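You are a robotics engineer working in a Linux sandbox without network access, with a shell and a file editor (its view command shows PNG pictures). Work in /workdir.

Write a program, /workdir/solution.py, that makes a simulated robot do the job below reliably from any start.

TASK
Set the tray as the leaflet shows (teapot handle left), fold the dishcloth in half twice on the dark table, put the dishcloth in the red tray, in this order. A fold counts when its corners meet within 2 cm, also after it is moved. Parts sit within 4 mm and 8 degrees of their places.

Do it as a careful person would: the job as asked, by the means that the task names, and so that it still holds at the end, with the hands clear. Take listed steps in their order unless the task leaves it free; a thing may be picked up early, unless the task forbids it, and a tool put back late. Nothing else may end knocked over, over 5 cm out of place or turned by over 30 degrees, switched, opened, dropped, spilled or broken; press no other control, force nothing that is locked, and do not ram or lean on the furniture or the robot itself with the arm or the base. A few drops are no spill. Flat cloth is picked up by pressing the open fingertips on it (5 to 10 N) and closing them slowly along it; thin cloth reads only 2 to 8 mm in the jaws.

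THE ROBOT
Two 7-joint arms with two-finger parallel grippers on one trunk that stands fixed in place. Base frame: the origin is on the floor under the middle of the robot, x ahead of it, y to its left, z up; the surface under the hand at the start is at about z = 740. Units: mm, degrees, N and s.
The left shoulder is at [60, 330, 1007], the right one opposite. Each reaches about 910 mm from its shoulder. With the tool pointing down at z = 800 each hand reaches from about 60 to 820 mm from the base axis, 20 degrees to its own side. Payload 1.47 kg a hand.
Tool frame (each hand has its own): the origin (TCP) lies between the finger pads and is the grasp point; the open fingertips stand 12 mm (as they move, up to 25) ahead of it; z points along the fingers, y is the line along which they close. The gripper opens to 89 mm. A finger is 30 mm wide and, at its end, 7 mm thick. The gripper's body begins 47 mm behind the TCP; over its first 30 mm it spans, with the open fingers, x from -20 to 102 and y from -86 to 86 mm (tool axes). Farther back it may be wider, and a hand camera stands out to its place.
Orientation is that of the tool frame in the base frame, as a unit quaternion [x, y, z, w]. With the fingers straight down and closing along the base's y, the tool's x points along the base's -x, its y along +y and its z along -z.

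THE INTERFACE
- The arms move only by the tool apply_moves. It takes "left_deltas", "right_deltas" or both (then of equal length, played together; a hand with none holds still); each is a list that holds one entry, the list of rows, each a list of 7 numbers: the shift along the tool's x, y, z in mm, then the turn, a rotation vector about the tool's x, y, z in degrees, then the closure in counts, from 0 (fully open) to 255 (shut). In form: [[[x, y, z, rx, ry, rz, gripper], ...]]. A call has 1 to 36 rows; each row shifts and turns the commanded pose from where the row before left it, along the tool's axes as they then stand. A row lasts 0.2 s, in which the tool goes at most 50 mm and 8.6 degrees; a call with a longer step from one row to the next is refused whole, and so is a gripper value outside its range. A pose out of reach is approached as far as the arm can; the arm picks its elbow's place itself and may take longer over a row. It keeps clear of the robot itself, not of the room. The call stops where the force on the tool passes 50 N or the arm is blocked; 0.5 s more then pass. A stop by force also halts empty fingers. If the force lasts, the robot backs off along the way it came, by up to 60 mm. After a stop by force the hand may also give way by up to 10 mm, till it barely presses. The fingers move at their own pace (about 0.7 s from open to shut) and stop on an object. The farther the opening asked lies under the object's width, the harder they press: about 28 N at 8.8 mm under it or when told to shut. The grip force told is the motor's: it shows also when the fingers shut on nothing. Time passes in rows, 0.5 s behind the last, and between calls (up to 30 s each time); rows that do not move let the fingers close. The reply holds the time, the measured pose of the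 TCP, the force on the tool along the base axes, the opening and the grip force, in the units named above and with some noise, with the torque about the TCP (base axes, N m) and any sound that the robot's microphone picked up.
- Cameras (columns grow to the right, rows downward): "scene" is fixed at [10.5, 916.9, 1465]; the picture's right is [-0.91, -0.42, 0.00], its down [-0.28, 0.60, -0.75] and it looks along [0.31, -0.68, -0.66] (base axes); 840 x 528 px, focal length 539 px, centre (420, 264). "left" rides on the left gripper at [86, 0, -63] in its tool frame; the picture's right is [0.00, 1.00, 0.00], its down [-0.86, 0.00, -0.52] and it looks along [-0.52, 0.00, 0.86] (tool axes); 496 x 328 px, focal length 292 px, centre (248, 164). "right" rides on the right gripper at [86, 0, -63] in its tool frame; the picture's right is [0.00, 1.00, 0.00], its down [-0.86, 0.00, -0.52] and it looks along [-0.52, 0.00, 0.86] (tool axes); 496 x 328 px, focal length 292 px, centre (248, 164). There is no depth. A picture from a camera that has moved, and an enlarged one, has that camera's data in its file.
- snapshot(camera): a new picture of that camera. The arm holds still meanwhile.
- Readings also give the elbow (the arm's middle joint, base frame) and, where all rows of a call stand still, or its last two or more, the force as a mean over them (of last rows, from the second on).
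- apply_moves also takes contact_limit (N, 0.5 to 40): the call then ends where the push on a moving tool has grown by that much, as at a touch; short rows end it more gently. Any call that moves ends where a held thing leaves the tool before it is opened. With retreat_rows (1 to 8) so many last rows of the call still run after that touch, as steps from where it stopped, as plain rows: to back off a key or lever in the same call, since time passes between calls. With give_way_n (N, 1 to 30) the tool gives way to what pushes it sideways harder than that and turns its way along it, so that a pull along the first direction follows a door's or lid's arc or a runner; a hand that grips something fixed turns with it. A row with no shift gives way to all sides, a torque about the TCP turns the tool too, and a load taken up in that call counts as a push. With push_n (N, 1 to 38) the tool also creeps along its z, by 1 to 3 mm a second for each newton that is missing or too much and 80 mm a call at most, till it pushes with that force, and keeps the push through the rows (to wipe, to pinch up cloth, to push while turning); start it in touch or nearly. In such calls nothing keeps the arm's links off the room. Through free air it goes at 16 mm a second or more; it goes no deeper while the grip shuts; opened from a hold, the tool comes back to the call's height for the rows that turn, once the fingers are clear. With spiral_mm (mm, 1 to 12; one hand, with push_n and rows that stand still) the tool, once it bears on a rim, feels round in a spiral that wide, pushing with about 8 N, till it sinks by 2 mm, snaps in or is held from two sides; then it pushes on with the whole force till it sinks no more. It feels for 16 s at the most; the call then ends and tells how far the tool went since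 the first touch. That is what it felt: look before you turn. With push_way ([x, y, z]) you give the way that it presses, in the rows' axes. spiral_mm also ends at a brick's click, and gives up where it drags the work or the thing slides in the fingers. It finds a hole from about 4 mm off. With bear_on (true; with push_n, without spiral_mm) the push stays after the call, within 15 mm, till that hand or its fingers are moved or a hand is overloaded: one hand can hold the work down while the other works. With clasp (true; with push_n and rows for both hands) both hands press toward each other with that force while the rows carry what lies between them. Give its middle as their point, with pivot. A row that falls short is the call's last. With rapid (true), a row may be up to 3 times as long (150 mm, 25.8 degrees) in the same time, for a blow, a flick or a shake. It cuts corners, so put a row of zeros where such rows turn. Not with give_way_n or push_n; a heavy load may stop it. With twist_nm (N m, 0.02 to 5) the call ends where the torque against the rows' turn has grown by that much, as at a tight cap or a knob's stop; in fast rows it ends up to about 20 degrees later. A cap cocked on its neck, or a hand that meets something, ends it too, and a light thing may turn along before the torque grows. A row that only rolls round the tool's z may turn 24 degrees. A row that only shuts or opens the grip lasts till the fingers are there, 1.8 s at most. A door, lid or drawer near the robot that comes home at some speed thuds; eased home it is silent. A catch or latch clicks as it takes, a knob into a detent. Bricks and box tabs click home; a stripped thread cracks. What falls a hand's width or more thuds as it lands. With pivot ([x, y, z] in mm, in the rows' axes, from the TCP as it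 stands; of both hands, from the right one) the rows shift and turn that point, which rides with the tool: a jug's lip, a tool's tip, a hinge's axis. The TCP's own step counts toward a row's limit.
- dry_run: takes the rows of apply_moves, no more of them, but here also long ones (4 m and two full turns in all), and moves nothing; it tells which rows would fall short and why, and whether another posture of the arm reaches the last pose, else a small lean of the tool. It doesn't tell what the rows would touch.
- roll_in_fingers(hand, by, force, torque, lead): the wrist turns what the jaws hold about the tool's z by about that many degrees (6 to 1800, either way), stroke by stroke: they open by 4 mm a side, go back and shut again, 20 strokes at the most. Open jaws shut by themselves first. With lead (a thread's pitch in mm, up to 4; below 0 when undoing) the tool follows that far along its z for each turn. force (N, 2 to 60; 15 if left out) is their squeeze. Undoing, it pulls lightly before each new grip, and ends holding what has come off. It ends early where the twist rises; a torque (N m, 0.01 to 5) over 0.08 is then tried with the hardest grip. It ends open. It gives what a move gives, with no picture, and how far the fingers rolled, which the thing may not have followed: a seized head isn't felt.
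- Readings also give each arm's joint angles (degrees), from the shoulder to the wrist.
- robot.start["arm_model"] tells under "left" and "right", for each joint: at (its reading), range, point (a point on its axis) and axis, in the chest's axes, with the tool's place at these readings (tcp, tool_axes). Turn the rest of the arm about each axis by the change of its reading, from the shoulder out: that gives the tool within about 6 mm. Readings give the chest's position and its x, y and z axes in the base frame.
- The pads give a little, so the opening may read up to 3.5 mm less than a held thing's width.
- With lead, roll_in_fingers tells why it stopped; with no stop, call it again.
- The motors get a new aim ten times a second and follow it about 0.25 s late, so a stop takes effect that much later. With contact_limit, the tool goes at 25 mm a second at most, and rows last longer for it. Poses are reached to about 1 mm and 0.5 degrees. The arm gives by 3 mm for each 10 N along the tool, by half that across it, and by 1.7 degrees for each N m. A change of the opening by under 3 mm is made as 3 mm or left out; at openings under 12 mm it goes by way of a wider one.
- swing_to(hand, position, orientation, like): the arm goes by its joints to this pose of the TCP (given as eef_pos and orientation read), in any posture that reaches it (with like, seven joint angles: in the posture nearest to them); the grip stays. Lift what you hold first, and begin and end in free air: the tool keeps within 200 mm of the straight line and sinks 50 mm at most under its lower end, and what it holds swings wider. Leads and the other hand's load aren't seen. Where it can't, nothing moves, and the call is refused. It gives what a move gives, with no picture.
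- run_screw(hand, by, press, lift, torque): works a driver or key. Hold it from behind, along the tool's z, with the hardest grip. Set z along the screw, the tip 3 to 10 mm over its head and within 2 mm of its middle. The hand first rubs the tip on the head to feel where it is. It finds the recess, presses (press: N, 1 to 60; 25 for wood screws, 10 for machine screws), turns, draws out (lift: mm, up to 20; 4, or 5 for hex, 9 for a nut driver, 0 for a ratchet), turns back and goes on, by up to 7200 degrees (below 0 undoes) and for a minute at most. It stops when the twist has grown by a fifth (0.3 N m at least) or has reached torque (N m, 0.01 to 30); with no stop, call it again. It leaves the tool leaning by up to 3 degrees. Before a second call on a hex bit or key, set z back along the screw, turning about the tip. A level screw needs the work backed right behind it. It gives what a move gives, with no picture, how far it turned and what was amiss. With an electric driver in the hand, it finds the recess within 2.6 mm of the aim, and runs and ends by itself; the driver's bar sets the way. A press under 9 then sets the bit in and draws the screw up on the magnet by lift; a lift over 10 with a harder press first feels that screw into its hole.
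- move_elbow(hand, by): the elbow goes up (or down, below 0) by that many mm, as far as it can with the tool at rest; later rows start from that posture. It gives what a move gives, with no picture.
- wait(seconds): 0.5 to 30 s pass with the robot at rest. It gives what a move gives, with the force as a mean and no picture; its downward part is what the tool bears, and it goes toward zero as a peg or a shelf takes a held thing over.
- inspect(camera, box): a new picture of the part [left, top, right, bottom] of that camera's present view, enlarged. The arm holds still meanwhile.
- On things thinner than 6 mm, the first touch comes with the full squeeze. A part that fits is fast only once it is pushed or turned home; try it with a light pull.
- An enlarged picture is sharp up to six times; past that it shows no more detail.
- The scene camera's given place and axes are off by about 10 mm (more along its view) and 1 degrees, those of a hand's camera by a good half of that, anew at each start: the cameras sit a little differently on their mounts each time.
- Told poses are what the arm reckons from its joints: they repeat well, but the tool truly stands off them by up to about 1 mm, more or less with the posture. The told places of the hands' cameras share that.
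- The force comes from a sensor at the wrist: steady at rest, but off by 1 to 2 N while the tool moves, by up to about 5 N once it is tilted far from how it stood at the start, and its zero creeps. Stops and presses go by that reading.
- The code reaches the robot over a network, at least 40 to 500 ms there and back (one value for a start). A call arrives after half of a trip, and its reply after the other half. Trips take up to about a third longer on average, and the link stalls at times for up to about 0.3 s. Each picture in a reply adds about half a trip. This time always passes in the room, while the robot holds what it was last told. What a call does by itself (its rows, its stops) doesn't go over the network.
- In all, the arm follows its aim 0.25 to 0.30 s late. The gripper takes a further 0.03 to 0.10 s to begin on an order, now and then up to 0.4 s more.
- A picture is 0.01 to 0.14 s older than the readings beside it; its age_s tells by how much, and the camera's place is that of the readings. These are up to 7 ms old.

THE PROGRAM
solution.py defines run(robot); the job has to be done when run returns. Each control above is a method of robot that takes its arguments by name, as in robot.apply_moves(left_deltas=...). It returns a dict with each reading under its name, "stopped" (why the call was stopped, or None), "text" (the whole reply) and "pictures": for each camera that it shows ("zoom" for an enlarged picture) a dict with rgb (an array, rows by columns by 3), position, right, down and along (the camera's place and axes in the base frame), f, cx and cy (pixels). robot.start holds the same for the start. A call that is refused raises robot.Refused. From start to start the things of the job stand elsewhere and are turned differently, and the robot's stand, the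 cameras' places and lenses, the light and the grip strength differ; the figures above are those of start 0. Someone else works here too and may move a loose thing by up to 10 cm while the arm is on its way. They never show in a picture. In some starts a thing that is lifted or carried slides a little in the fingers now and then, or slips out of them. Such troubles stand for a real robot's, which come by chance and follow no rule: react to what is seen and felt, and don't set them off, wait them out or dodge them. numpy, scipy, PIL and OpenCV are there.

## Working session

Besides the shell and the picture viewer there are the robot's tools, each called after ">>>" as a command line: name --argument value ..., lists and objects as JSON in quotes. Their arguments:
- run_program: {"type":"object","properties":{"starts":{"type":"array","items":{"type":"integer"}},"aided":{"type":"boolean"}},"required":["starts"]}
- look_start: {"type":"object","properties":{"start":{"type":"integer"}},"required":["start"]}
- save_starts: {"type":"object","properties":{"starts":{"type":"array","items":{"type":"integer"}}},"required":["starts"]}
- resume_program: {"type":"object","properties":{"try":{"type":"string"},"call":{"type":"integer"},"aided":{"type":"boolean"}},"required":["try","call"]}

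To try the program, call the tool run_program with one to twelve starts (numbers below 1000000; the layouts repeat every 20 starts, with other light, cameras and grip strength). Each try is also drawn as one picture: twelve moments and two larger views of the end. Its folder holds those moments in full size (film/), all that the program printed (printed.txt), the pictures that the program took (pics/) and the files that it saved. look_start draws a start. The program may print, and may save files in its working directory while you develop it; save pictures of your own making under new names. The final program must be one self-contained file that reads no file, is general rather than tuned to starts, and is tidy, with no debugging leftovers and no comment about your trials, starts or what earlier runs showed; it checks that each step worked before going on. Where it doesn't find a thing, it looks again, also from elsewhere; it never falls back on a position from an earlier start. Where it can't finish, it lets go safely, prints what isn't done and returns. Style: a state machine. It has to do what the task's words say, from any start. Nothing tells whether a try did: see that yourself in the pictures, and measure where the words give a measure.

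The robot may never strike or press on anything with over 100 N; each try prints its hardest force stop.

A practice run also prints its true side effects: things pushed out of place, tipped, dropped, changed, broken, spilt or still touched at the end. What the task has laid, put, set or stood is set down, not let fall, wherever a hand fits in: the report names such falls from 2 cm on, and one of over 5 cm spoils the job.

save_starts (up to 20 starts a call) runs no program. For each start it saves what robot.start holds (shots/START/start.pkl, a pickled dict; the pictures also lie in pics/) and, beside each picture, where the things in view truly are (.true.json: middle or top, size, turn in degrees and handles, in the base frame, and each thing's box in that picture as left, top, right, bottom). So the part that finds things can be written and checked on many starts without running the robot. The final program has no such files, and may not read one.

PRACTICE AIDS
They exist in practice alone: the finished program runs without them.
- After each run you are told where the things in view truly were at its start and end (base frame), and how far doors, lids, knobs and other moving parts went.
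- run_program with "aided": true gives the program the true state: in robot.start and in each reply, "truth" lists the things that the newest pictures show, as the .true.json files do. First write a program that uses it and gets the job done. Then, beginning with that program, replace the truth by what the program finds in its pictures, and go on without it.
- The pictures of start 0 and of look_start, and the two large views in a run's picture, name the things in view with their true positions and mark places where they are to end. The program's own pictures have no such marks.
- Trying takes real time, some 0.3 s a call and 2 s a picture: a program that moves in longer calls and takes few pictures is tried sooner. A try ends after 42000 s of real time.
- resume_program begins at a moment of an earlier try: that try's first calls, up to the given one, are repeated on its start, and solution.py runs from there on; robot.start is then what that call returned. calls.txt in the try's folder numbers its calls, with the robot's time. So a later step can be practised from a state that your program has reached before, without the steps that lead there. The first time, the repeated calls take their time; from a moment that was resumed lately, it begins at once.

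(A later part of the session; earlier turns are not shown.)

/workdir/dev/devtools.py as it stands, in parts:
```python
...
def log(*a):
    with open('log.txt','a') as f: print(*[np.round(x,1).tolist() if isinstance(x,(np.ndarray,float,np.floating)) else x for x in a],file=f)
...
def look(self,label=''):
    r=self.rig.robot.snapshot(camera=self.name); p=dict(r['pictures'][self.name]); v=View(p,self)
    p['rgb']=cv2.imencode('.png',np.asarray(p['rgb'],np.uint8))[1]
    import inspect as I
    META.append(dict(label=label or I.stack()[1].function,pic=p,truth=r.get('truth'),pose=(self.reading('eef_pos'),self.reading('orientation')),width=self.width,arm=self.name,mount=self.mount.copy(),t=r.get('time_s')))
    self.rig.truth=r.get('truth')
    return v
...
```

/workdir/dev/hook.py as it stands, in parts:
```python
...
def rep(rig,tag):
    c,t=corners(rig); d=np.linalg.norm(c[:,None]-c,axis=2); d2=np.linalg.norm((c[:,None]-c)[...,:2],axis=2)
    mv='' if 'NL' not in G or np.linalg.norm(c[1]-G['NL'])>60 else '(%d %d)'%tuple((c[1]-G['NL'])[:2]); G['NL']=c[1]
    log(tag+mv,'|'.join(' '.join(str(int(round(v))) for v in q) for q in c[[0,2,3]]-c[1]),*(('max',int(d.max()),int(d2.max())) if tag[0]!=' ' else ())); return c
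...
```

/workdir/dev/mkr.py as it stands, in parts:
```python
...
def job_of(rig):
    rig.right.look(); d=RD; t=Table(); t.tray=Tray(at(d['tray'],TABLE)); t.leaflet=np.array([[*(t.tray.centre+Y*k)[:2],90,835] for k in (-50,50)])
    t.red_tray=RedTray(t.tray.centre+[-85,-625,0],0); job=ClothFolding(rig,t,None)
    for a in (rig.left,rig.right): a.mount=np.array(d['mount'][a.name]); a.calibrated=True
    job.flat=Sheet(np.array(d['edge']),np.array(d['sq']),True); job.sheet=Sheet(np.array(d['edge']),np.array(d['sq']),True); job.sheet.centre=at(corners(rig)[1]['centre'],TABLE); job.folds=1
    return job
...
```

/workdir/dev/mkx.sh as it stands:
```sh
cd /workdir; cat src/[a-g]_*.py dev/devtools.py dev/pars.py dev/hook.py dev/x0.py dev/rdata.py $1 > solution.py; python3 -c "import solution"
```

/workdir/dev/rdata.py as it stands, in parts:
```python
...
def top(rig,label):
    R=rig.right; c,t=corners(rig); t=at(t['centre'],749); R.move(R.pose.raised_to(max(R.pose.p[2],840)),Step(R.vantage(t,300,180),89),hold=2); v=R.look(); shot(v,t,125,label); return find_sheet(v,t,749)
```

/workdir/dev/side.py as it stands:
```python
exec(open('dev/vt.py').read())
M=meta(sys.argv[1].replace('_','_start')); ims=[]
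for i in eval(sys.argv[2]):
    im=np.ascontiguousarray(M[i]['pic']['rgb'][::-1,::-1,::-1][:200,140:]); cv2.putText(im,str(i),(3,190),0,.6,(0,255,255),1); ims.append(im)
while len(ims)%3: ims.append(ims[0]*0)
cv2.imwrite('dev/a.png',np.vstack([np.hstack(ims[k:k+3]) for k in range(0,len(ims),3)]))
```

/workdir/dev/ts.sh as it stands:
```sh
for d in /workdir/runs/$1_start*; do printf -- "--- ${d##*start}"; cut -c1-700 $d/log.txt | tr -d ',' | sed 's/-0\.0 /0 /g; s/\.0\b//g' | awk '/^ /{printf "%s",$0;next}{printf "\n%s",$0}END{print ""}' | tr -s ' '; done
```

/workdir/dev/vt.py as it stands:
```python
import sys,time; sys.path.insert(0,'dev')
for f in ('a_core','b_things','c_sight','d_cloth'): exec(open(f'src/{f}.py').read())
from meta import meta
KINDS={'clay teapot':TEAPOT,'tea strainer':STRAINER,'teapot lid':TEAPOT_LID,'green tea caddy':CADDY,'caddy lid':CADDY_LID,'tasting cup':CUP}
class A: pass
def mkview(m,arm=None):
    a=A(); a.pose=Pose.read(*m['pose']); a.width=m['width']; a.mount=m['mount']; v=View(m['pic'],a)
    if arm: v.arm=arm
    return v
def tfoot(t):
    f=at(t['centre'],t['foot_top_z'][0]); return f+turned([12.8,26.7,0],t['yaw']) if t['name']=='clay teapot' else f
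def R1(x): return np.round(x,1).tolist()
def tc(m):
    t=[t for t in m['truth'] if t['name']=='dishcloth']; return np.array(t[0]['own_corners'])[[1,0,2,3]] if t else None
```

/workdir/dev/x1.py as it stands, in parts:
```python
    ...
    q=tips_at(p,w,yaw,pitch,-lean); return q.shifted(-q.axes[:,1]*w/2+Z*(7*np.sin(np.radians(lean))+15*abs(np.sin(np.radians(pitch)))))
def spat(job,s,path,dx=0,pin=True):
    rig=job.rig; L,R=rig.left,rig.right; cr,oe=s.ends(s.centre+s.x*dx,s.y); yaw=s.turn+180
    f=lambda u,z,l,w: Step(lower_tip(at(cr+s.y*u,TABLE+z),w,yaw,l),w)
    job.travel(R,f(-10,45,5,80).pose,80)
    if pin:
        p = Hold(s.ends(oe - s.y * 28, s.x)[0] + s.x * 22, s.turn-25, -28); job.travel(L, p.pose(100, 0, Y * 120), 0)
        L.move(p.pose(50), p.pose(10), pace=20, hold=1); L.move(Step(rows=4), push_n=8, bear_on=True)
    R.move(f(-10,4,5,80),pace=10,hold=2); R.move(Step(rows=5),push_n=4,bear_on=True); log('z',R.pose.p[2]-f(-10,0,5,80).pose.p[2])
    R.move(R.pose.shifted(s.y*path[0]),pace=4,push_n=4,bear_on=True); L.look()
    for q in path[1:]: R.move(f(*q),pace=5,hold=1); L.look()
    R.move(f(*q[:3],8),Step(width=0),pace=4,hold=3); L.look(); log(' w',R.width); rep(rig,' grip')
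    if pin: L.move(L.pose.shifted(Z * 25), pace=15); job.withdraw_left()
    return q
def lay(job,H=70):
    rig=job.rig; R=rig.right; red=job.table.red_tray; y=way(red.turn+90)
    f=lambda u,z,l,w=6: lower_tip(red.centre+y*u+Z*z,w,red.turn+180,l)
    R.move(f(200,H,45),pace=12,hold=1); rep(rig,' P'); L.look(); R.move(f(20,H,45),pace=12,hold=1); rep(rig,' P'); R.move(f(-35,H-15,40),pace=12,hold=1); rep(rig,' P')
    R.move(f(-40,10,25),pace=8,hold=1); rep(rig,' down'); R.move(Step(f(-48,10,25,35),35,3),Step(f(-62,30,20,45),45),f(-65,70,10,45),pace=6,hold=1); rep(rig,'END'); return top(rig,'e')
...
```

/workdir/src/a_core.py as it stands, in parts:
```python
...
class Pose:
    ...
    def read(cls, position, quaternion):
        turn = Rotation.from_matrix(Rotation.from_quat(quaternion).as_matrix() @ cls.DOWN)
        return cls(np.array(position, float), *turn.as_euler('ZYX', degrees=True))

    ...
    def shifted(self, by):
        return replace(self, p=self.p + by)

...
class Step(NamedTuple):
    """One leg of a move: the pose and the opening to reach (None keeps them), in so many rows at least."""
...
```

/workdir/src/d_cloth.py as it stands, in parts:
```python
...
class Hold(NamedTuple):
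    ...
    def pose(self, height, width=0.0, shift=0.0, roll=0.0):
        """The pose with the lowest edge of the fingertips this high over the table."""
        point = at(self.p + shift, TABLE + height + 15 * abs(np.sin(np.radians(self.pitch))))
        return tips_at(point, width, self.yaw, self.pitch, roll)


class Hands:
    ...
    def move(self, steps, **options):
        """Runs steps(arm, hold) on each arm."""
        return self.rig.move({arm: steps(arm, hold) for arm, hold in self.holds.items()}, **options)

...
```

>>> resume_program --try "062_start138" --call 244 --aided true

```text
start 138: the program ran to its end; ended at 484 s after 28 calls; force stops 0; side effects: tasting towel is still touched; picture: runs/074_start138/film.png
truly, at the start (base frame, mm): clay teapot middle [393.0, 223.0, 772.0], turned -93.0 degrees; tea strainer middle [355.0, 73.0, 758.0], turned 76.0 degrees; teapot lid middle [366.0, -45.0, 756.0], turned 94.0 degrees; green tea caddy middle [455.0, 119.0, 775.0], turned 0.0 degrees; caddy lid middle [442.0, -32.0, 750.0], turned 90.0 degrees; tasting cup middle [500.0, 327.0, 765.0], turned 2.0 degrees; tasting cup middle [337.0, 438.0, 765.0], turned -24.0 degrees; tasting cup middle [567.0, 440.0, 765.0], turned 68.0 degrees; tasting cup middle [484.0, 415.0, 765.0], turned -104.0 degrees; dishcloth middle [469.0, -234.0, 741.0], its own corners [[301.0, -83.0, 741.0], [287.0, -356.0, 741.0], [630.0, -379.0, 741.0], [643.0, -105.0, 742.0]], 100% lying open; dark table top [630.0, -100.0, 740.0], turned -90.0 degrees; towel basket top [500.0, -500.0, 745.0], turned -90.0 degrees; bamboo tea tray middle [585.0, 125.0, 748.0], turned -90.0 degrees; red tray middle [500.0, -500.0, 755.0], turned -90.0 degrees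; tea tray leaflet middle [824.0, 104.0, 873.0], turned -81.0 degrees
truly, at the end (base frame, mm): clay teapot middle [632.0, 172.0, 780.0], turned -179.0 degrees; tea strainer middle [620.0, 146.0, 796.0], turned 95.0 degrees; teapot lid middle [621.0, 146.0, 823.0], turned 124.0 degrees; green tea caddy middle [626.0, 37.0, 783.0], turned -9.0 degrees; caddy lid middle [626.0, 37.0, 814.0], turned 92.0 degrees; tasting cup middle [533.0, 30.0, 773.0], turned -29.0 degrees; tasting cup middle [533.0, 221.0, 773.0], turned 47.0 degrees; tasting cup middle [533.0, 158.0, 773.0], turned 8.0 degrees; tasting cup middle [533.0, 94.0, 773.0], turned 146.0 degrees; dishcloth middle [506.0, -281.0, 774.0], its own corners [[438.0, -214.0, 742.0], [445.0, -214.0, 751.0], [437.0, -225.0, 747.0], [449.0, -218.0, 741.0]], 19% lying open; dark table top [630.0, -100.0, 740.0], turned -90.0 degrees; red tray middle [500.0, -500.0, 755.0], turned -90.0 degrees; bamboo tea tray middle [585.0, 125.0, 748.0], turned -90.0 degrees
```

```bash
cd /workdir && sh dev/ts.sh 074; python3 dev/side.py 074_138 2,3,4,5,6,7
```

```text
--- 138
z -1 w 3.2 grip 7 1 5|7 -8 5|12 -3 -1 P 7 0 9|-1 -11 5|11 -4 -1
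Traceback (most recent call last): File "solution.py" line 1811 in run try: exp(rig) ~~~^^^^^ File "solution.py" line 1850 in exp spat(jobs(18(1614870)(28281060)(34281055)(3681050))); lay(job) ~~~^^^^^ File "solution.py" line 1846 in lay R.move(f(200H45)pace=12hold=1); rep(rig' P'); L.look(); R.move(f(20H45)pace=12hold=1); rep(rig' P'); R.move(f(-35H-1540)pace=12hold=1); rep(rig' P') ^
NameError: name 'L' is not defined
```

View /workdir/dev/a.png

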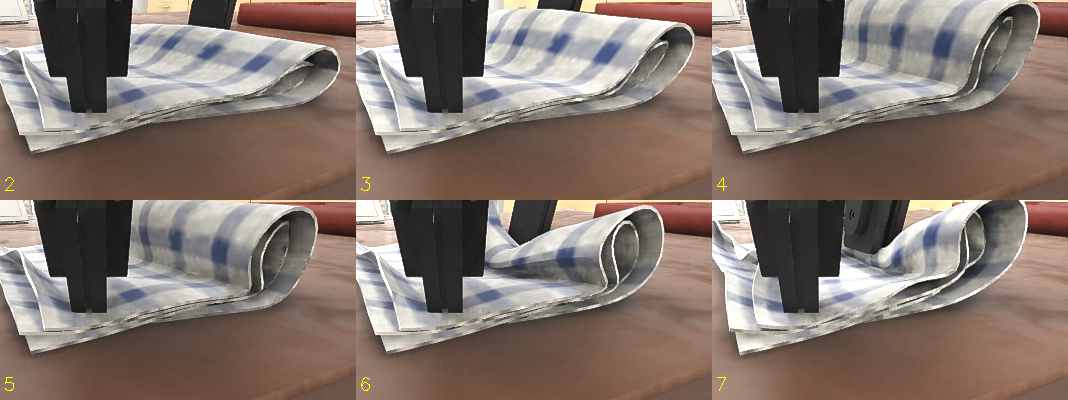

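```bash
cd /workdir && python3 - <<'E'
s=open('dev/x2.py').read()
s=s.replace("rep(rig,' P'); L.look();","rep(rig,' P'); R.look();").replace("def spat(job,s,path,dx=0,pin=True):","def spat(job,s,path,l0,dx=0,pin=True):").replace(",5,80)",",l0,55)").replace(".pose,80)",".pose,55)")
s=s.replace("R.move(Step(rows=5),push_n=4,bear_on=True); log('z',R.pose.p[2]-f(-10,0,l0,55).pose.p[2])","R.move(f(-10,-6,l0,55),pace=1,contact_limit=3); log('z',R.pose.p[2]-f(-10,0,l0,55).pose.p[2]); L.look()")
s=s.replace("R.move(R.pose.shifted(s.y*path[0]),pace=4,push_n=4,bear_on=True)","R.move(R.pose.shifted(Z*.8),R.pose.shifted(s.y*path[0]+Z*.8),pace=4,hold=1)").replace("L.look(); log(' w'","L.look(); R.look(); log(' w'")
open('dev/x2.py','w').write(s)
E
cat dev/x2.py > dev/x1.py; cat >> dev/x1.py <<'E'
def exp(rig):
    job=job_of(rig); s=top(rig,'s')
    spat(job,s,(24,(18,8,42,55)),42,-15); lay(job)
E
sh dev/mkx.sh dev/x1.py
```

```text
(no output)
```

>>> resume_program --try "062_start138" --call 244 --aided true

```text
start 138: the program ran to its end; ended at 500 s after 36 calls; force stops 0; side effects: none; picture: runs/075_start138/film.png
truly, at the start (base frame, mm): clay teapot middle [393.0, 223.0, 772.0], turned -93.0 degrees; tea strainer middle [355.0, 73.0, 758.0], turned 76.0 degrees; teapot lid middle [366.0, -45.0, 756.0], turned 94.0 degrees; green tea caddy middle [455.0, 119.0, 775.0], turned 0.0 degrees; caddy lid middle [442.0, -32.0, 750.0], turned 90.0 degrees; tasting cup middle [500.0, 327.0, 765.0], turned 2.0 degrees; tasting cup middle [337.0, 438.0, 765.0], turned -24.0 degrees; tasting cup middle [567.0, 440.0, 765.0], turned 68.0 degrees; tasting cup middle [484.0, 415.0, 765.0], turned -104.0 degrees; dishcloth middle [469.0, -234.0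, 741.0], its own corners [[301.0, -83.0, 741.0], [287.0, -356.0, 741.0], [630.0, -379.0, 741.0], [643.0, -105.0, 742.0]], 100% lying open; dark table top [630.0, -100.0, 740.0], turned -90.0 degrees; towel basket top [500.0, -500.0, 745.0], turned -90.0 degrees; bamboo tea tray middle [585.0, 125.0, 748.0], turned -90.0 degrees; red tray middle [500.0, -500.0, 755.0], turned -90.0 degrees; tea tray leaflet middle [824.0, 104.0, 873.0], turned -81.0 degrees
truly, at the end (base frame, mm): clay teapot middle [632.0, 172.0, 780.0], turned -179.0 degrees; tea strainer middle [620.0, 146.0, 796.0], turned 95.0 degrees; teapot lid middle [621.0, 146.0, 823.0], turned 124.0 degrees; green tea caddy middle [626.0, 37.0, 783.0], turned -9.0 degrees; caddy lid middle [626.0, 37.0, 814.0], turned 92.0 degrees; tasting cup middle [533.0, 30.0, 773.0], turned -29.0 degrees; tasting cup middle [533.0, 221.0, 773.0], turned 47.0 degrees; tasting cup middle [533.0, 158.0, 773.0], turned 8.0 degrees; tasting cup middle [533.0, 94.0, 773.0], turned 146.0 degrees; dishcloth middle [510.0, -489.0, 750.0], its own corners [[425.0, -416.0, 748.0], [432.0, -419.0, 757.0], [425.0, -442.0, 759.0], [434.0, -426.0, 746.0]], 27% lying open; dark table top [630.0, -100.0, 740.0], turned -90.0 degrees; towel basket top [500.0, -500.0, 745.0], turned -90.0 degrees; red tray middle [500.0, -500.0, 755.0], turned -90.0 degrees; bamboo tea tray middle [585.0, 125.0, 748.0], turned -90.0 degrees
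```

```bash
cd /workdir && sh dev/ts.sh 075; python3 dev/side.py 075_138 2,3,4,5,6,7
```

```text
--- 138
z -1 w 10.4 grip 6 1 3|5 -6 4|11 -2 -1 P 7 2 7|5 -19 9|11 0 -1 P 8 9 10|2 -6 33|12 -3 -1 P(4 -45) 8 -3 9|0 -25 4|9 -8 -2 down(1 11) 7 -4 9|0 -28 13|9 -10 -2
END(0 0) 7 -3 9|0 -26 11|9 -10 -2 max 28 26
```

View /workdir/dev/a.png

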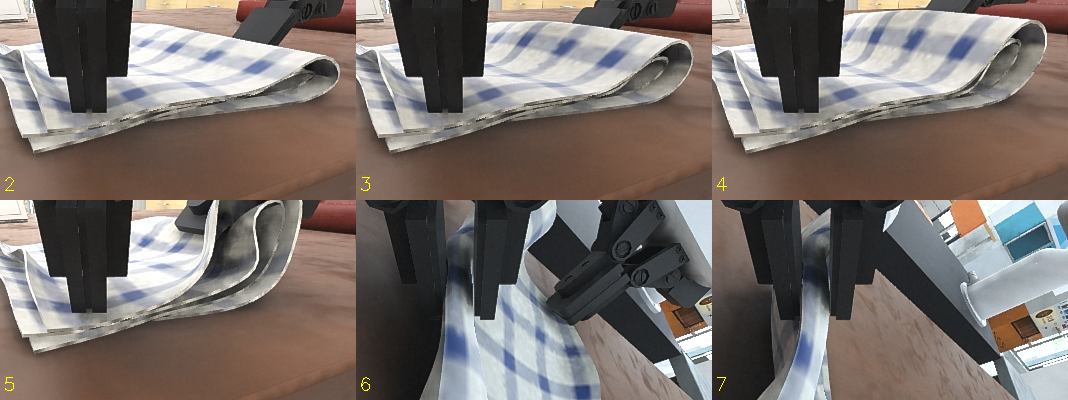

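```bash
cd /workdir && wc -l src/* && cat src/a_core.py
```

```text
  358 src/a_core.py
  180 src/b_things.py
  218 src/c_sight.py
  251 src/d_cloth.py
  363 src/e_tea.py
  285 src/f_fold.py
   30 src/g_run.py
 1685 total
"""Sets the tea tray, folds the dishcloth twice and lays it in the red tray.

Lengths are in mm and angles in degrees, in the robot's base frame.
"""
from collections import Counter
from contextlib import suppress
from dataclasses import dataclass, replace
from typing import NamedTuple

import cv2
import numpy as np
from scipy.ndimage import gaussian_filter1d, maximum_filter1d
from scipy.optimize import least_squares
from scipy.sparse.csgraph import connected_components
from scipy.spatial.distance import cdist
from scipy.spatial.transform import Rotation

TABLE = 740.0
X, Y, Z = np.eye(3)


class Trouble(Exception):
    """A step did not go as it should. The remedy, if there is one at hand, is the state to go on with."""

    def __init__(self, what, remedy=None):
        super().__init__(what)
        self.remedy = remedy


# ---------------------------------------------------------------- geometry

def way(angle):
    """The level unit vector at this angle from the base's x axis."""
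    a = np.radians(angle)
    return np.stack([np.cos(a), np.sin(a), 0 * a], -1)


def heading(v):
    return float(np.degrees(np.arctan2(v[1], v[0])))


def wrap(angle):
    return (angle + 180) % 360 - 180


def at(p, z):
    return np.array([p[0], p[1], z], float)


def apart(p, q):
    """The level distance between two points."""
    return float(np.hypot(p[0] - q[0], p[1] - q[1]))


def turned(points, angle):
    return Rotation.from_euler('z', angle, degrees=True).apply(points)


@dataclass(frozen=True)
class Pose:
    """A pose of the tool. With all angles zero it points down, its camera toward the robot."""
    p: np.ndarray
    yaw: float
    pitch: float = 0.0
    roll: float = 0.0

    DOWN = np.diag([-1.0, 1.0, -1.0])

    @classmethod
    def read(cls, position, quaternion):
        turn = Rotation.from_matrix(Rotation.from_quat(quaternion).as_matrix() @ cls.DOWN)
        return cls(np.array(position, float), *turn.as_euler('ZYX', degrees=True))

    @property
    def axes(self):
        return Rotation.from_euler('ZYX', [self.yaw, self.pitch, self.roll], degrees=True).as_matrix() @ self.DOWN

    def shifted(self, by):
        return replace(self, p=self.p + by)

    def raised_to(self, z):
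        return replace(self, p=at(self.p, z))

    def rolled(self, by):
        return replace(self, roll=self.roll + by)

    def to_base(self, points):
        return np.asarray(points) @ self.axes.T + self.p


# ---------------------------------------------------------------- the hand

CAMERA_PLACE = np.array([86.0, 0.0, -63.0])
CAMERA_AIM = np.array([-0.385, 0.0, 0.923])     # toward the middle of what the fingers leave in sight
OPEN = 89.0


def fingertip(width):
    """How far the fingertips stand ahead of the TCP at this opening."""
    return float(np.interp(width, [0, 8, 19, 37, 54, 72, 89], [24.8, 25.5, 25.7, 24.8, 22.7, 18.7, 12.7]))


def tips_at(point, width, yaw, pitch=0.0, roll=0.0):
    """The pose that brings the middle of the fingertips to this point."""
    pose = Pose(np.asarray(point, float), yaw, pitch, roll)
    return pose.shifted(-pose.axes[:, 2] * fingertip(width))


def camera_at(target, distance, yaw, pitch, roll=0.0):
    """The pose from which the hand camera looks at the target."""
    pose = Pose(np.asarray(target, float), yaw, pitch, roll)
    return pose.shifted(-pose.axes @ (CAMERA_PLACE + CAMERA_AIM * distance))


def finger_points(width):
    """Points on the outside of the finger on the tool's +y side."""
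    return np.array([(x, width / 2 + y, fingertip(width) - back)
                     for back, thick in ((0, 8), (18, 17), (38, 30), (55, 40))
                     for x in (-15, 0, 15) for y in (0, thick)], float)


def hand_points(width):
    """Points on the outside of fingers, gripper body, camera and wrist, in the tool frame."""
    finger = finger_points(width)
    body = [(x, y, z) for z in (-47, -90) for x in np.linspace(-30, 102, 5) for y in np.linspace(-86, 86, 7)
            if abs(y) < 60 or x < 40]
    wrist = [65 * way(a) + z * Z for a in range(0, 360, 45) for z in (-130, -190, -250)]
    return np.vstack([finger, finger * [1, -1, 1], body, wrist])


class Step(NamedTuple):
    """One leg of a move: the pose and the opening to reach (None keeps them), in so many rows at least."""
    pose: Pose = None
    width: float = None
    rows: int = 1


class Arm:
    """One arm: its readings, its reach and the correction of its camera's mount."""

    def __init__(self, rig, name, shoulder, rest, rest_joints):
        self.rig, self.name = rig, name
        self.shoulder, self.rest, self.rest_joints = np.array(shoulder, float), rest, rest_joints
        self.asked = OPEN
        self.mount, self.calibrated = np.zeros(6), False

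    def reading(self, key):
        return self.rig.reply[f'{self.name}_{key}']

    @property
    def pose(self):
        return Pose.read(self.reading('eef_pos'), self.reading('orientation'))

    @property
    def width(self):
        return self.reading('gripper_width')

    def polar(self, pose):
        """Bearing and distance of the wrist from the shoulder, and the hand's turn against the bearing."""
        wrist = pose.p - 247 * pose.axes[:, 2] - self.shoulder
        return heading(wrist), float(np.hypot(*wrist[:2])), (pose.yaw - heading(wrist)) % 360

    def reaches(self, pose):
        _, radius, turn = self.polar(pose)
        rise = pose.p[2] - 247 * pose.axes[2, 2] - self.shoulder[2]
        return radius > 170 and 232 < np.hypot(radius, rise) < 685 and 30 <= turn <= 330

    def between(self, start, end, share):
        """The pose part way along a straight move; the wrist never turns through its stop."""
        (a, _, turn_a), (b, _, turn_b) = self.polar(start), self.polar(end)
        return Pose(start.p + (end.p - start.p) * share, start.yaw + (b + turn_b - a - turn_a) * share,
                    start.pitch + (end.pitch - start.pitch) * share, start.roll + (end.roll - start.roll) * share)

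    def route(self, start, end, legs=6):
        """Poses from start to end that keep the wrist away from the shoulder's axis."""
        poses = [self.between(start, end, k / legs) for k in range(1, legs)]
        least = min(245, self.polar(start)[1], self.polar(end)[1])
        return [q.shifted(way(self.polar(q)[0]) * max(0, least - self.polar(q)[1])) for q in poses] + [end]

    def move(self, *steps, **options):
        return self.rig.move({self: steps}, **options)

    def must(self, *steps, **options):
        self.rig.must({self: steps}, **options)

    def settle(self, pose):
        """Takes out what is left of the error at the end of a move."""
        for _ in range(2):
            if np.linalg.norm(self.pose.p - pose.p) > 0.5:
                self.move(pose, hold=1)

    def vantage(self, target, distance, yaw):
        """The pose in reach from which the camera looks most squarely down on the target."""
        leans = sorted(((p, r) for p in range(-24, 25, 8) for r in range(-32, 33, 8)), key=lambda v: np.hypot(*v))
        for turn in (0, 30, -30, 60, -60):
            for pitch, roll in leans:
                pose = camera_at(target, distance, yaw + turn, 23 + pitch, roll)
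                if self.reaches(pose):
                    return pose
        return None

    def go_to_rest(self):
        """Swings the empty hand, from free air, into the rest posture."""
        robot = self.rig.robot
        try:
            self.rig.reply = robot.swing_to(hand=self.name, position=self.rest.p.tolist(), like=self.rest_joints,
                                            orientation=Rotation.from_matrix(self.rest.axes).as_quat().tolist())
        except robot.Refused:
            self.move(*self.route(self.pose, self.rest))

    def look(self):
        reply = self.rig.robot.snapshot(camera=self.name)
        return View(reply['pictures'][self.name], self)


class Rig:
    """Both arms, and the moves that they make."""

    def __init__(self, robot):
        self.robot, self.reply = robot, robot.start
        self.left = Arm(self, 'left', (60, 330, 1007), Pose(np.array([420.0, 420, 1020]), 180),
                        [-14, -21, 0, 129, 0, 72, -14])
        self.right = Arm(self, 'right', (60, -330, 1007), Pose(np.array([400.0, -520, 1020]), 150),
                         [-29, -17, 0, 126, 0, 71, 1])

    def rest(self):
        for arm in (self.right, self.left):
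            arm.go_to_rest()

    def move(self, paths, pace=45.0, hold=0, **options):
        """Runs the arms' steps side by side, pace mm a row. Returns why the move stopped, if it did."""
        paths = {arm: [s if isinstance(s, Step) else Step(s) for s in steps] for arm, steps in paths.items()}
        poses = {arm: arm.pose for arm in paths}
        rows = {arm: [] for arm in paths}
        for steps in zip(*paths.values()):
            count = max(self._rows_needed(arm, poses[arm], step, pace) for arm, step in zip(paths, steps))
            for arm, step in zip(paths, steps):
                rows[arm] += self._rows(arm, poses[arm], step, count)
                poses[arm] = step.pose or poses[arm]
                arm.asked = arm.asked if step.width is None else step.width
        for arm in paths:
            rows[arm] += self._rows(arm, poses[arm], Step(), hold)
        for first in range(0, len(rows[arm]), 36):
            self.reply = self.robot.apply_moves(
                **{f'{arm.name}_deltas': [rows[arm][first:first + 36]] for arm in paths}, **options)
            if self.reply['stopped']:
                return self.reply['stopped']
        if 'push_n' not in options and any(np.linalg.norm(arm.pose.p - poses[arm].p) > 12 for arm in paths):
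            return 'the move fell short'
        return None

    def must(self, paths, **options):
        """A move that has to run to its end."""
        stop = self.move(paths, **options)
        if stop:
            raise Trouble(f'a move did not get through ({stop})')

    @staticmethod
    def _rows_needed(arm, start, step, pace):
        end = arm.between(start, step.pose or start, 1)
        turn = np.hypot(end.yaw - start.yaw, abs(end.pitch - start.pitch) + abs(end.roll - start.roll))
        return int(max(step.rows, np.ceil(np.linalg.norm(end.p - start.p) / pace), np.ceil(turn / 8)))

    @staticmethod
    def _rows(arm, start, step, count):
        rows, last = [], start
        for k in range(1, count + 1):
            pose = arm.between(start, step.pose or start, k / count)
            width = arm.asked if step.width is None else arm.asked + (step.width - arm.asked) * k / count
            turn = Rotation.from_matrix(last.axes.T @ pose.axes).as_rotvec(degrees=True)
            closure = float(np.clip((OPEN - width) * 255 / OPEN, 0, 255))
            rows.append([*((pose.p - last.p) @ last.axes).tolist(), *turn.tolist(), closure])
            last = pose
        return rows


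# ---------------------------------------------------------------- pictures

class View:
    """A picture of a hand camera, with the means to measure in it."""

    def __init__(self, picture, arm):
        self.arm, self.pose, self.width = arm, arm.pose, arm.width
        self.rgb = np.asarray(picture['rgb'], np.float32)
        self.told_place = np.array(picture['position'], float)
        self.told_axes = np.array([picture['right'], picture['down'], picture['along']], float)
        self.f, self.centre = picture['f'], np.array([picture['cx'] - 0.5, picture['cy'] - 0.5])
        self.clear = np.ones(self.rgb.shape[:2], np.uint8)
        for side in (1, -1):
            finger = self.project(self.pose.to_base(finger_points(self.width) * [1, side, 1]))
            cv2.fillConvexPoly(self.clear, cv2.convexHull(finger.astype(np.int32)), 0)
        self.clear = cv2.erode(self.clear, np.ones((9, 9), np.uint8))

    def camera(self, mount=None):
        mount = self.arm.mount if mount is None else mount
        return (self.told_place + mount[:3] @ self.told_axes,
                Rotation.from_rotvec(mount[3:], degrees=True).as_matrix().T @ self.told_axes)

    def project(self, points):
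        place, axes = self.camera()
        q = (np.asarray(points) - place) @ axes.T
        return q[..., :2] / np.maximum(q[..., 2:], 1) * self.f + self.centre

    def onto(self, pixels, z, mount=None):
        """Where the rays of these pixels meet the level z."""
        place, axes = self.camera(mount)
        rays = (np.asarray(pixels) - self.centre) / self.f @ axes[:2] + axes[2]
        return place + rays * ((z - place[2]) / rays[..., 2])[..., None]

    def colours(self, points):
        """The colours seen at a grid of points, and which of the points are in sight."""
        pixels = self.project(points).astype(np.float32)
        return (cv2.remap(self.rgb, pixels, None, cv2.INTER_LINEAR, borderMode=cv2.BORDER_REPLICATE),
                cv2.remap(self.clear, pixels, None, cv2.INTER_NEAREST) > 0)


class Plan:
    """A view redrawn from above, true to scale at the level of its centre. Rows run along x, columns along y."""

    def __init__(self, view, centre, half, scale=1.0):
        self.origin, self.scale = np.asarray(centre, float) - [half, half, 0], scale
        count = int(2 * half / scale) + 1
        self.rgb, self.seen = view.colours(self.place(np.indices((count, count)).transpose(1, 2, 0)))

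    def place(self, cells):
        return self.origin + np.asarray(cells) @ np.eye(2, 3) * self.scale

    def cell(self, points):
        return np.rint((np.asarray(points) - self.origin)[..., :2] / self.scale).astype(int)

    def blur(self, image, size):
        return cv2.GaussianBlur(np.asarray(image, np.float32), (0, 0), size / self.scale)

    def disc(self, radius):
        size = 2 * int(radius / self.scale) + 1
        return cv2.getStructuringElement(cv2.MORPH_ELLIPSE, (size, size))

    def peaks(self, image, least, spacing):
        """The cells where the image has a peak higher than least."""
        return np.argwhere((image >= cv2.dilate(image, self.disc(spacing))) & (image > least))


def calibrate(arm, sightings):
    """Fits the camera's mount so that all views agree.

    A sighting is a view with the ids, pixels and height of some marks.
    """
    ids = np.concatenate([s[1] for s in sightings])
    count = np.maximum(np.bincount(ids), 1)

    def misfit(mount):
        spots = np.vstack([view.onto(pixels, z, mount) for view, _, pixels, z in sightings])
        return np.concatenate([spots[:, k] - (np.bincount(ids, spots[:, k]) / count)[ids] for k in (0, 1)]
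                              + [mount[:3] * 0.03, mount[3:] * 0.35])

    fit = least_squares(misfit, arm.mount, loss='soft_l1', f_scale=0.4)
    if np.median(abs(fit.fun)) < 0.4 and abs(fit.x[:3]).max() < 40 and abs(fit.x[3:]).max() < 4:
        arm.mount, arm.calibrated = fit.x, True
```

```bash
cd /workdir && cat src/d_cloth.py
```

```text
# ---------------------------------------------------------------- seeing the cloth

def blueness(plan):
    rgb = plan.blur(plan.rgb, 0.8) + 8
    return np.log(rgb[..., 2] / rgb[..., 0])


def blue_squares(plan):
    """The dark squares of the check pattern: the largest group of blue spots at the pattern's pitch."""
    blue = blueness(plan)
    spots = plan.blur(blue, 2.5) - plan.blur(blue, 7)
    inside = cv2.erode(plan.seen.astype(np.uint8), plan.disc(8), borderValue=0) > 0
    cells = plan.peaks(np.where(inside & (plan.blur(blue, 2.5) > 0.2), spots, 0), 0.12, 9)
    if len(cells) < 6:
        return np.zeros((0, 3))
    gaps = np.linalg.norm(cells[:, None] - cells, axis=2) * plan.scale
    linked = (abs(gaps - 30) < 6).astype(int)
    linked *= ((linked @ linked * (abs(gaps - 42) < 7)) >= 2).any(1)
    groups = connected_components(linked * linked.T, directed=False)[1]
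    cells = cells[groups == np.bincount(groups).argmax()]
    i, j = cells.T
    steps = [(spots[i + a, j + b] - spots[i - a, j - b])
             / (4 * spots[i, j] - 2 * spots[i + a, j + b] - 2 * spots[i - a, j - b]) for a, b in ((1, 0), (0, 1))]
    return plan.place(cells + np.clip(np.transpose(steps), -0.5, 0.5))


class Sheet:
    """The cloth's outline, with the rectangle round it: x and y are that rectangle's axes."""

    def __init__(self, edge, squares, whole):
        self.edge, self.squares, self.whole = edge, squares, whole
        centre, _, angle = cv2.minAreaRect(edge[:, :2].astype(np.float32))
        self.centre, self.turn = at(centre, edge[0, 2]), (angle + 45) % 90 - 45
        self.x, self.y = way(self.turn), way(self.turn + 90)
        self.size = np.array([np.ptp(edge @ self.x), np.ptp(edge @ self.y)])

    def ends(self, point, axis):
        """Where the line through the point along the axis leaves the cloth, behind and ahead."""
        along, aside = (self.edge - point) @ axis, (self.edge - point) @ np.cross(Z, axis)
        along = along[abs(aside) < abs(aside).min() + 10]
        middle = (along.min() + along.max()) / 2
        return point + axis * np.median(along[along <= middle]), point + axis * np.median(along[along >= middle])

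    def middle(self, point, axis):
        return np.mean(self.ends(point, axis), axis=0)

    def corner(self, sx, sy):
        """The outline's corner on the side of these signs of x and y."""
        return self.edge[(self.edge @ (sx * self.x + sy * self.y)).argmax()]

    def last_square(self, sx, sy):
        """Where the top ply's last row of squares meets its last column, on the side of these signs."""
        axes = np.array([sx * self.x, sy * self.y])
        spots = (self.squares - self.centre) @ axes.T
        last = spots[spots.sum(1).argmax()]
        return self.centre + spots[np.linalg.norm(spots - last, axis=1) < 50].max(0) @ axes

    def measures(self, size, under, over):
        return bool(np.all((self.size > size - under) & (self.size < size + over)))


def find_sheet(view, near, z=TABLE + 1.5):
    """The cloth as this view shows it, or None."""
    plan = Plan(view, at(near, z), 330)
    squares = blue_squares(plan)
    if len(squares) < 6:
        return None
    checked = np.zeros(plan.seen.shape, np.uint8)
    cv2.fillConvexPoly(checked, cv2.convexHull(plan.cell(squares)[:, ::-1].astype(np.int32)), 1)
    blue, light = blueness(plan), plan.rgb.mean(2)
    white, bright = np.percentile(blue[checked > 0], 15), np.median(light[checked > 0])
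    around = cv2.dilate(checked, plan.disc(70)) & plan.seen
    ground = np.median(blue[(around > 0) & (blue < white - 0.15)])
    mask = around & (blue > white - min((white - ground) / 2, 0.35)) & (light > 0.3 * bright)
    mask = cv2.morphologyEx(mask, cv2.MORPH_OPEN, plan.disc(3))
    labels = cv2.connectedComponents(mask, connectivity=4)[1]
    mask = (labels == np.bincount(labels[(checked & mask) > 0]).argmax()).astype(np.uint8)
    contour = max(cv2.findContours(mask, cv2.RETR_EXTERNAL, cv2.CHAIN_APPROX_NONE)[0], key=len)[:, 0, ::-1]
    hidden = cv2.dilate(1 - around, plan.disc(3))[tuple(contour.T)] > 0
    return Sheet(plan.place(contour), squares, hidden.mean() < 0.02)


def calibrate_on_cloth(arm, views, sheets):
    """Fits the camera's mount to the pattern's squares, seen in several views of the whole cloth."""
    marks = sheets[0].squares - sheets[0].centre
    sightings = []
    for view, sheet in zip(views, sheets):
        gaps = np.linalg.norm((sheet.squares - sheet.centre)[:, None] - marks, axis=2)
        good = gaps.min(1) < 11
        sightings.append((view, gaps.argmin(1)[good], view.project(sheet.squares[good]), sheet.centre[2]))
    calibrate(arm, sightings)


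def corner_slide(view, near, x, y):
    """How far the cloth's corner that points along x + y has slid from near; nought where it doesn't show."""
    plan = Plan(view, near, 60, 0.5)
    offsets = plan.place(np.indices(plan.seen.shape).transpose(1, 2, 0)) - near
    along_x, along_y = offsets @ x, offsets @ y
    tone = plan.blur(shade(plan.rgb, 2 * BLUE - 1.5 * RED), 0.6)
    cloth, table = plan.seen & (along_x < -15) & (along_y < -12), plan.seen & (abs(along_x - 25) < 10)
    if min(cloth.sum(), table.sum()) < 200 or np.median(tone[cloth]) < np.median(tone[table]) + 0.3:
        return 0 * X
    mask = plan.seen & (tone > (np.median(tone[cloth]) + np.median(tone[table])) / 2)
    labels = cv2.connectedComponents(cv2.morphologyEx(mask.astype(np.uint8), cv2.MORPH_OPEN, plan.disc(1)))[1]
    mask = labels == np.bincount(labels[cloth], labels[cloth] > 0).argmax()
    offset = offsets[mask][(along_x + along_y)[mask].argmax()]
    return offset if np.linalg.norm(offset) < 35 else 0 * X


class RedTray(NamedTuple):
    centre: np.ndarray
    turn: float

    HALF, HEIGHT = np.array([120.0, 100.0]), 30.0

    def hull(self):
        rim = turned(rectangle(self.HALF - 4)[0][::3], self.turn) + self.centre
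        return np.array([(x, y, 5, TABLE + self.HEIGHT) for x, y, _ in rim])

    def holds(self, points):
        return bool(np.all(abs(turned(points - self.centre, -self.turn)[:, :2]) < self.HALF))


def find_red_tray(view, near):
    """The red tray as this view shows it, or None."""
    slopes = Slopes(Plan(view, at(near, TABLE + RedTray.HEIGHT), 400, 2.5), RED - GREEN)
    score, centre, turn = slopes.best(*rectangle(RedTray.HALF), range(-90, 90, 2))
    return RedTray(at(centre, TABLE), turn) if score > 0.5 else None


# ---------------------------------------------------------------- handling the cloth

class Hold(NamedTuple):
    """Where and how a hand holds the cloth; p is the spot under the fingertips."""
    p: np.ndarray
    yaw: float
    pitch: float = 0.0

    def moved(self, by):
        return self._replace(p=self.p + by)

    def pose(self, height, width=0.0, shift=0.0, roll=0.0):
        """The pose with the lowest edge of the fingertips this high over the table."""
        point = at(self.p + shift, TABLE + height + 15 * abs(np.sin(np.radians(self.pitch))))
        return tips_at(point, width, self.yaw, self.pitch, roll)


class Hands:
    """One hand or both, each with its hold, moving as one."""

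    def __init__(self, rig, holds):
        self.rig, self.holds = rig, holds

    def move(self, steps, **options):
        """Runs steps(arm, hold) on each arm."""
        return self.rig.move({arm: steps(arm, hold) for arm, hold in self.holds.items()}, **options)

    def must(self, steps, **options):
        self.rig.must({arm: steps(arm, hold) for arm, hold in self.holds.items()}, **options)

    def shift(self, by):
        self.holds = {arm: hold.moved(by) for arm, hold in self.holds.items()}

    def press(self, force, rows):
        self.move(lambda arm, hold: [Step(rows=rows)], push_n=force, bear_on=True)

    def rise(self, by, pace=15):
        self.move(lambda arm, hold: [arm.pose.shifted(Z * by)], pace=pace, hold=1)

    def have_cloth(self, least=1.0):
        return all(least < arm.width < 16 for arm in self.holds)

    def pinch(self, opening):
        """Gathers a single ply into a ridge under each hand, shuts on it and lifts it a little."""
        self.must(lambda arm, hold: [Step(hold.pose(40, opening), opening)], hold=2)
        self.must(lambda arm, hold: [hold.pose(4, opening)], pace=8, hold=1)
        self.press(7, 3)
        widths = np.linspace(opening, 14, int((opening - 14) / 6) + 2)[1:]
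        self.move(lambda arm, hold: [Step(arm.pose.shifted(Z * (fingertip(w) - fingertip(opening))), w) for w in widths]
                  + [Step(width=0)], hold=2, push_n=7, bear_on=True)
        self.move(lambda arm, hold: [hold.pose(35)], pace=15, hold=1)


class EdgeGrip(Hands):
    """A grip on all plies of an edge, of which a plain pinch takes only the top one.

    One finger stays on the cloth at the hold. The other starts on the table beyond the edge, which lies toward out,
    and shoves the edge up into an arch between the jaws.
    """

    FORCE, OUTER_SHARE = 10.0, 0.3

    def __init__(self, rig, holds, out, opening, plies):
        super().__init__(rig, holds)
        self.out, self.opening, self.plies = out, opening, plies
        self.drop = dict.fromkeys(holds, 0.85 * plies)      # how far the outer fingertip stands below the inner

    def roll(self, arm, width):
        side = np.sign(way(self.holds[arm].yaw + 90) @ self.out)
        return float(-side * np.degrees(self.drop[arm] / (max(width, 20) + 7)))

    def over(self, arm, height):
        return self.holds[arm].pose(height, self.opening, self.out * self.opening / 2, self.roll(arm, self.opening))

    def outer_share(self, arm, unloaded):
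        """The share of the hand's push that its outer finger bears."""
        force, torque = np.array([arm.reading('force'), arm.reading('ft_torque')]) - unloaded
        torque = torque * 1000 - np.cross(arm.pose.axes[:, 2] * fingertip(arm.width), force)
        return 0.5 + torque @ np.cross(self.out, Z) / max(force[2], 1) / (arm.width + 7)

    def bear_down(self):
        """Presses the open fingers down, and rolls each hand till both its fingers bear."""
        self.must(lambda arm, hold: [Step(self.over(arm, 25), self.opening)], hold=2)
        self.must(lambda arm, hold: [self.over(arm, 2 * self.plies + 4)], pace=8, hold=3)
        unloaded = {arm: [arm.reading('force'), arm.reading('ft_torque')] for arm in self.holds}
        self.press(self.FORCE, 7)
        for _ in range(4):
            excess = {arm: self.outer_share(arm, unloaded[arm]) - self.OUTER_SHARE for arm in self.holds}
            uneven = [arm for arm in self.holds if abs(excess[arm]) >= 0.13]
            if not uneven:
                break
            before = {arm: self.roll(arm, self.opening) for arm in self.holds}
            for arm in uneven:
                self.drop[arm] -= np.clip(2 * excess[arm], -0.8, 0.8)
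            self.move(lambda arm, hold: [arm.pose.rolled(self.roll(arm, self.opening) - before[arm])],
                      hold=5, push_n=self.FORCE, bear_on=True)

    def stroke(self, widths, force):
        """Takes the jaws through these openings while the inner fingers stay where they are."""
        def step(arm, width):
            first, last = max(arm.asked, 4), max(width, 4)
            pose = arm.pose.rolled(self.roll(arm, last) - self.roll(arm, first))
            return Step(pose.shifted(arm.pose.axes[:, 2] * (fingertip(first) - fingertip(last))
                                     + self.out * (last - first) / 2), width)

        self.move(lambda arm, hold: [step(arm, width) for width in widths], hold=2, push_n=force, bear_on=True)

    def take(self):
        self.bear_down()
        last = 8 + 3 * self.plies
        self.stroke([*np.linspace(self.opening, last, int((self.opening - last) / 5) + 2)[1:], 0], self.FORCE)
        self.move(lambda arm, hold: [hold.pose(16 + 2 * self.plies)], pace=8, hold=2)

    def give_back(self):
        """Sets the edge down and lets the arch spring open."""
        height = 2 * self.plies + 4
        self.move(lambda arm, hold: [hold.pose(height)] + [Step(hold.pose(height, w, self.out * (w - 4) / 2), w)
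                                                           for w in np.linspace(20, self.opening, 4)], pace=8, hold=3)
        self.rise(70)
```

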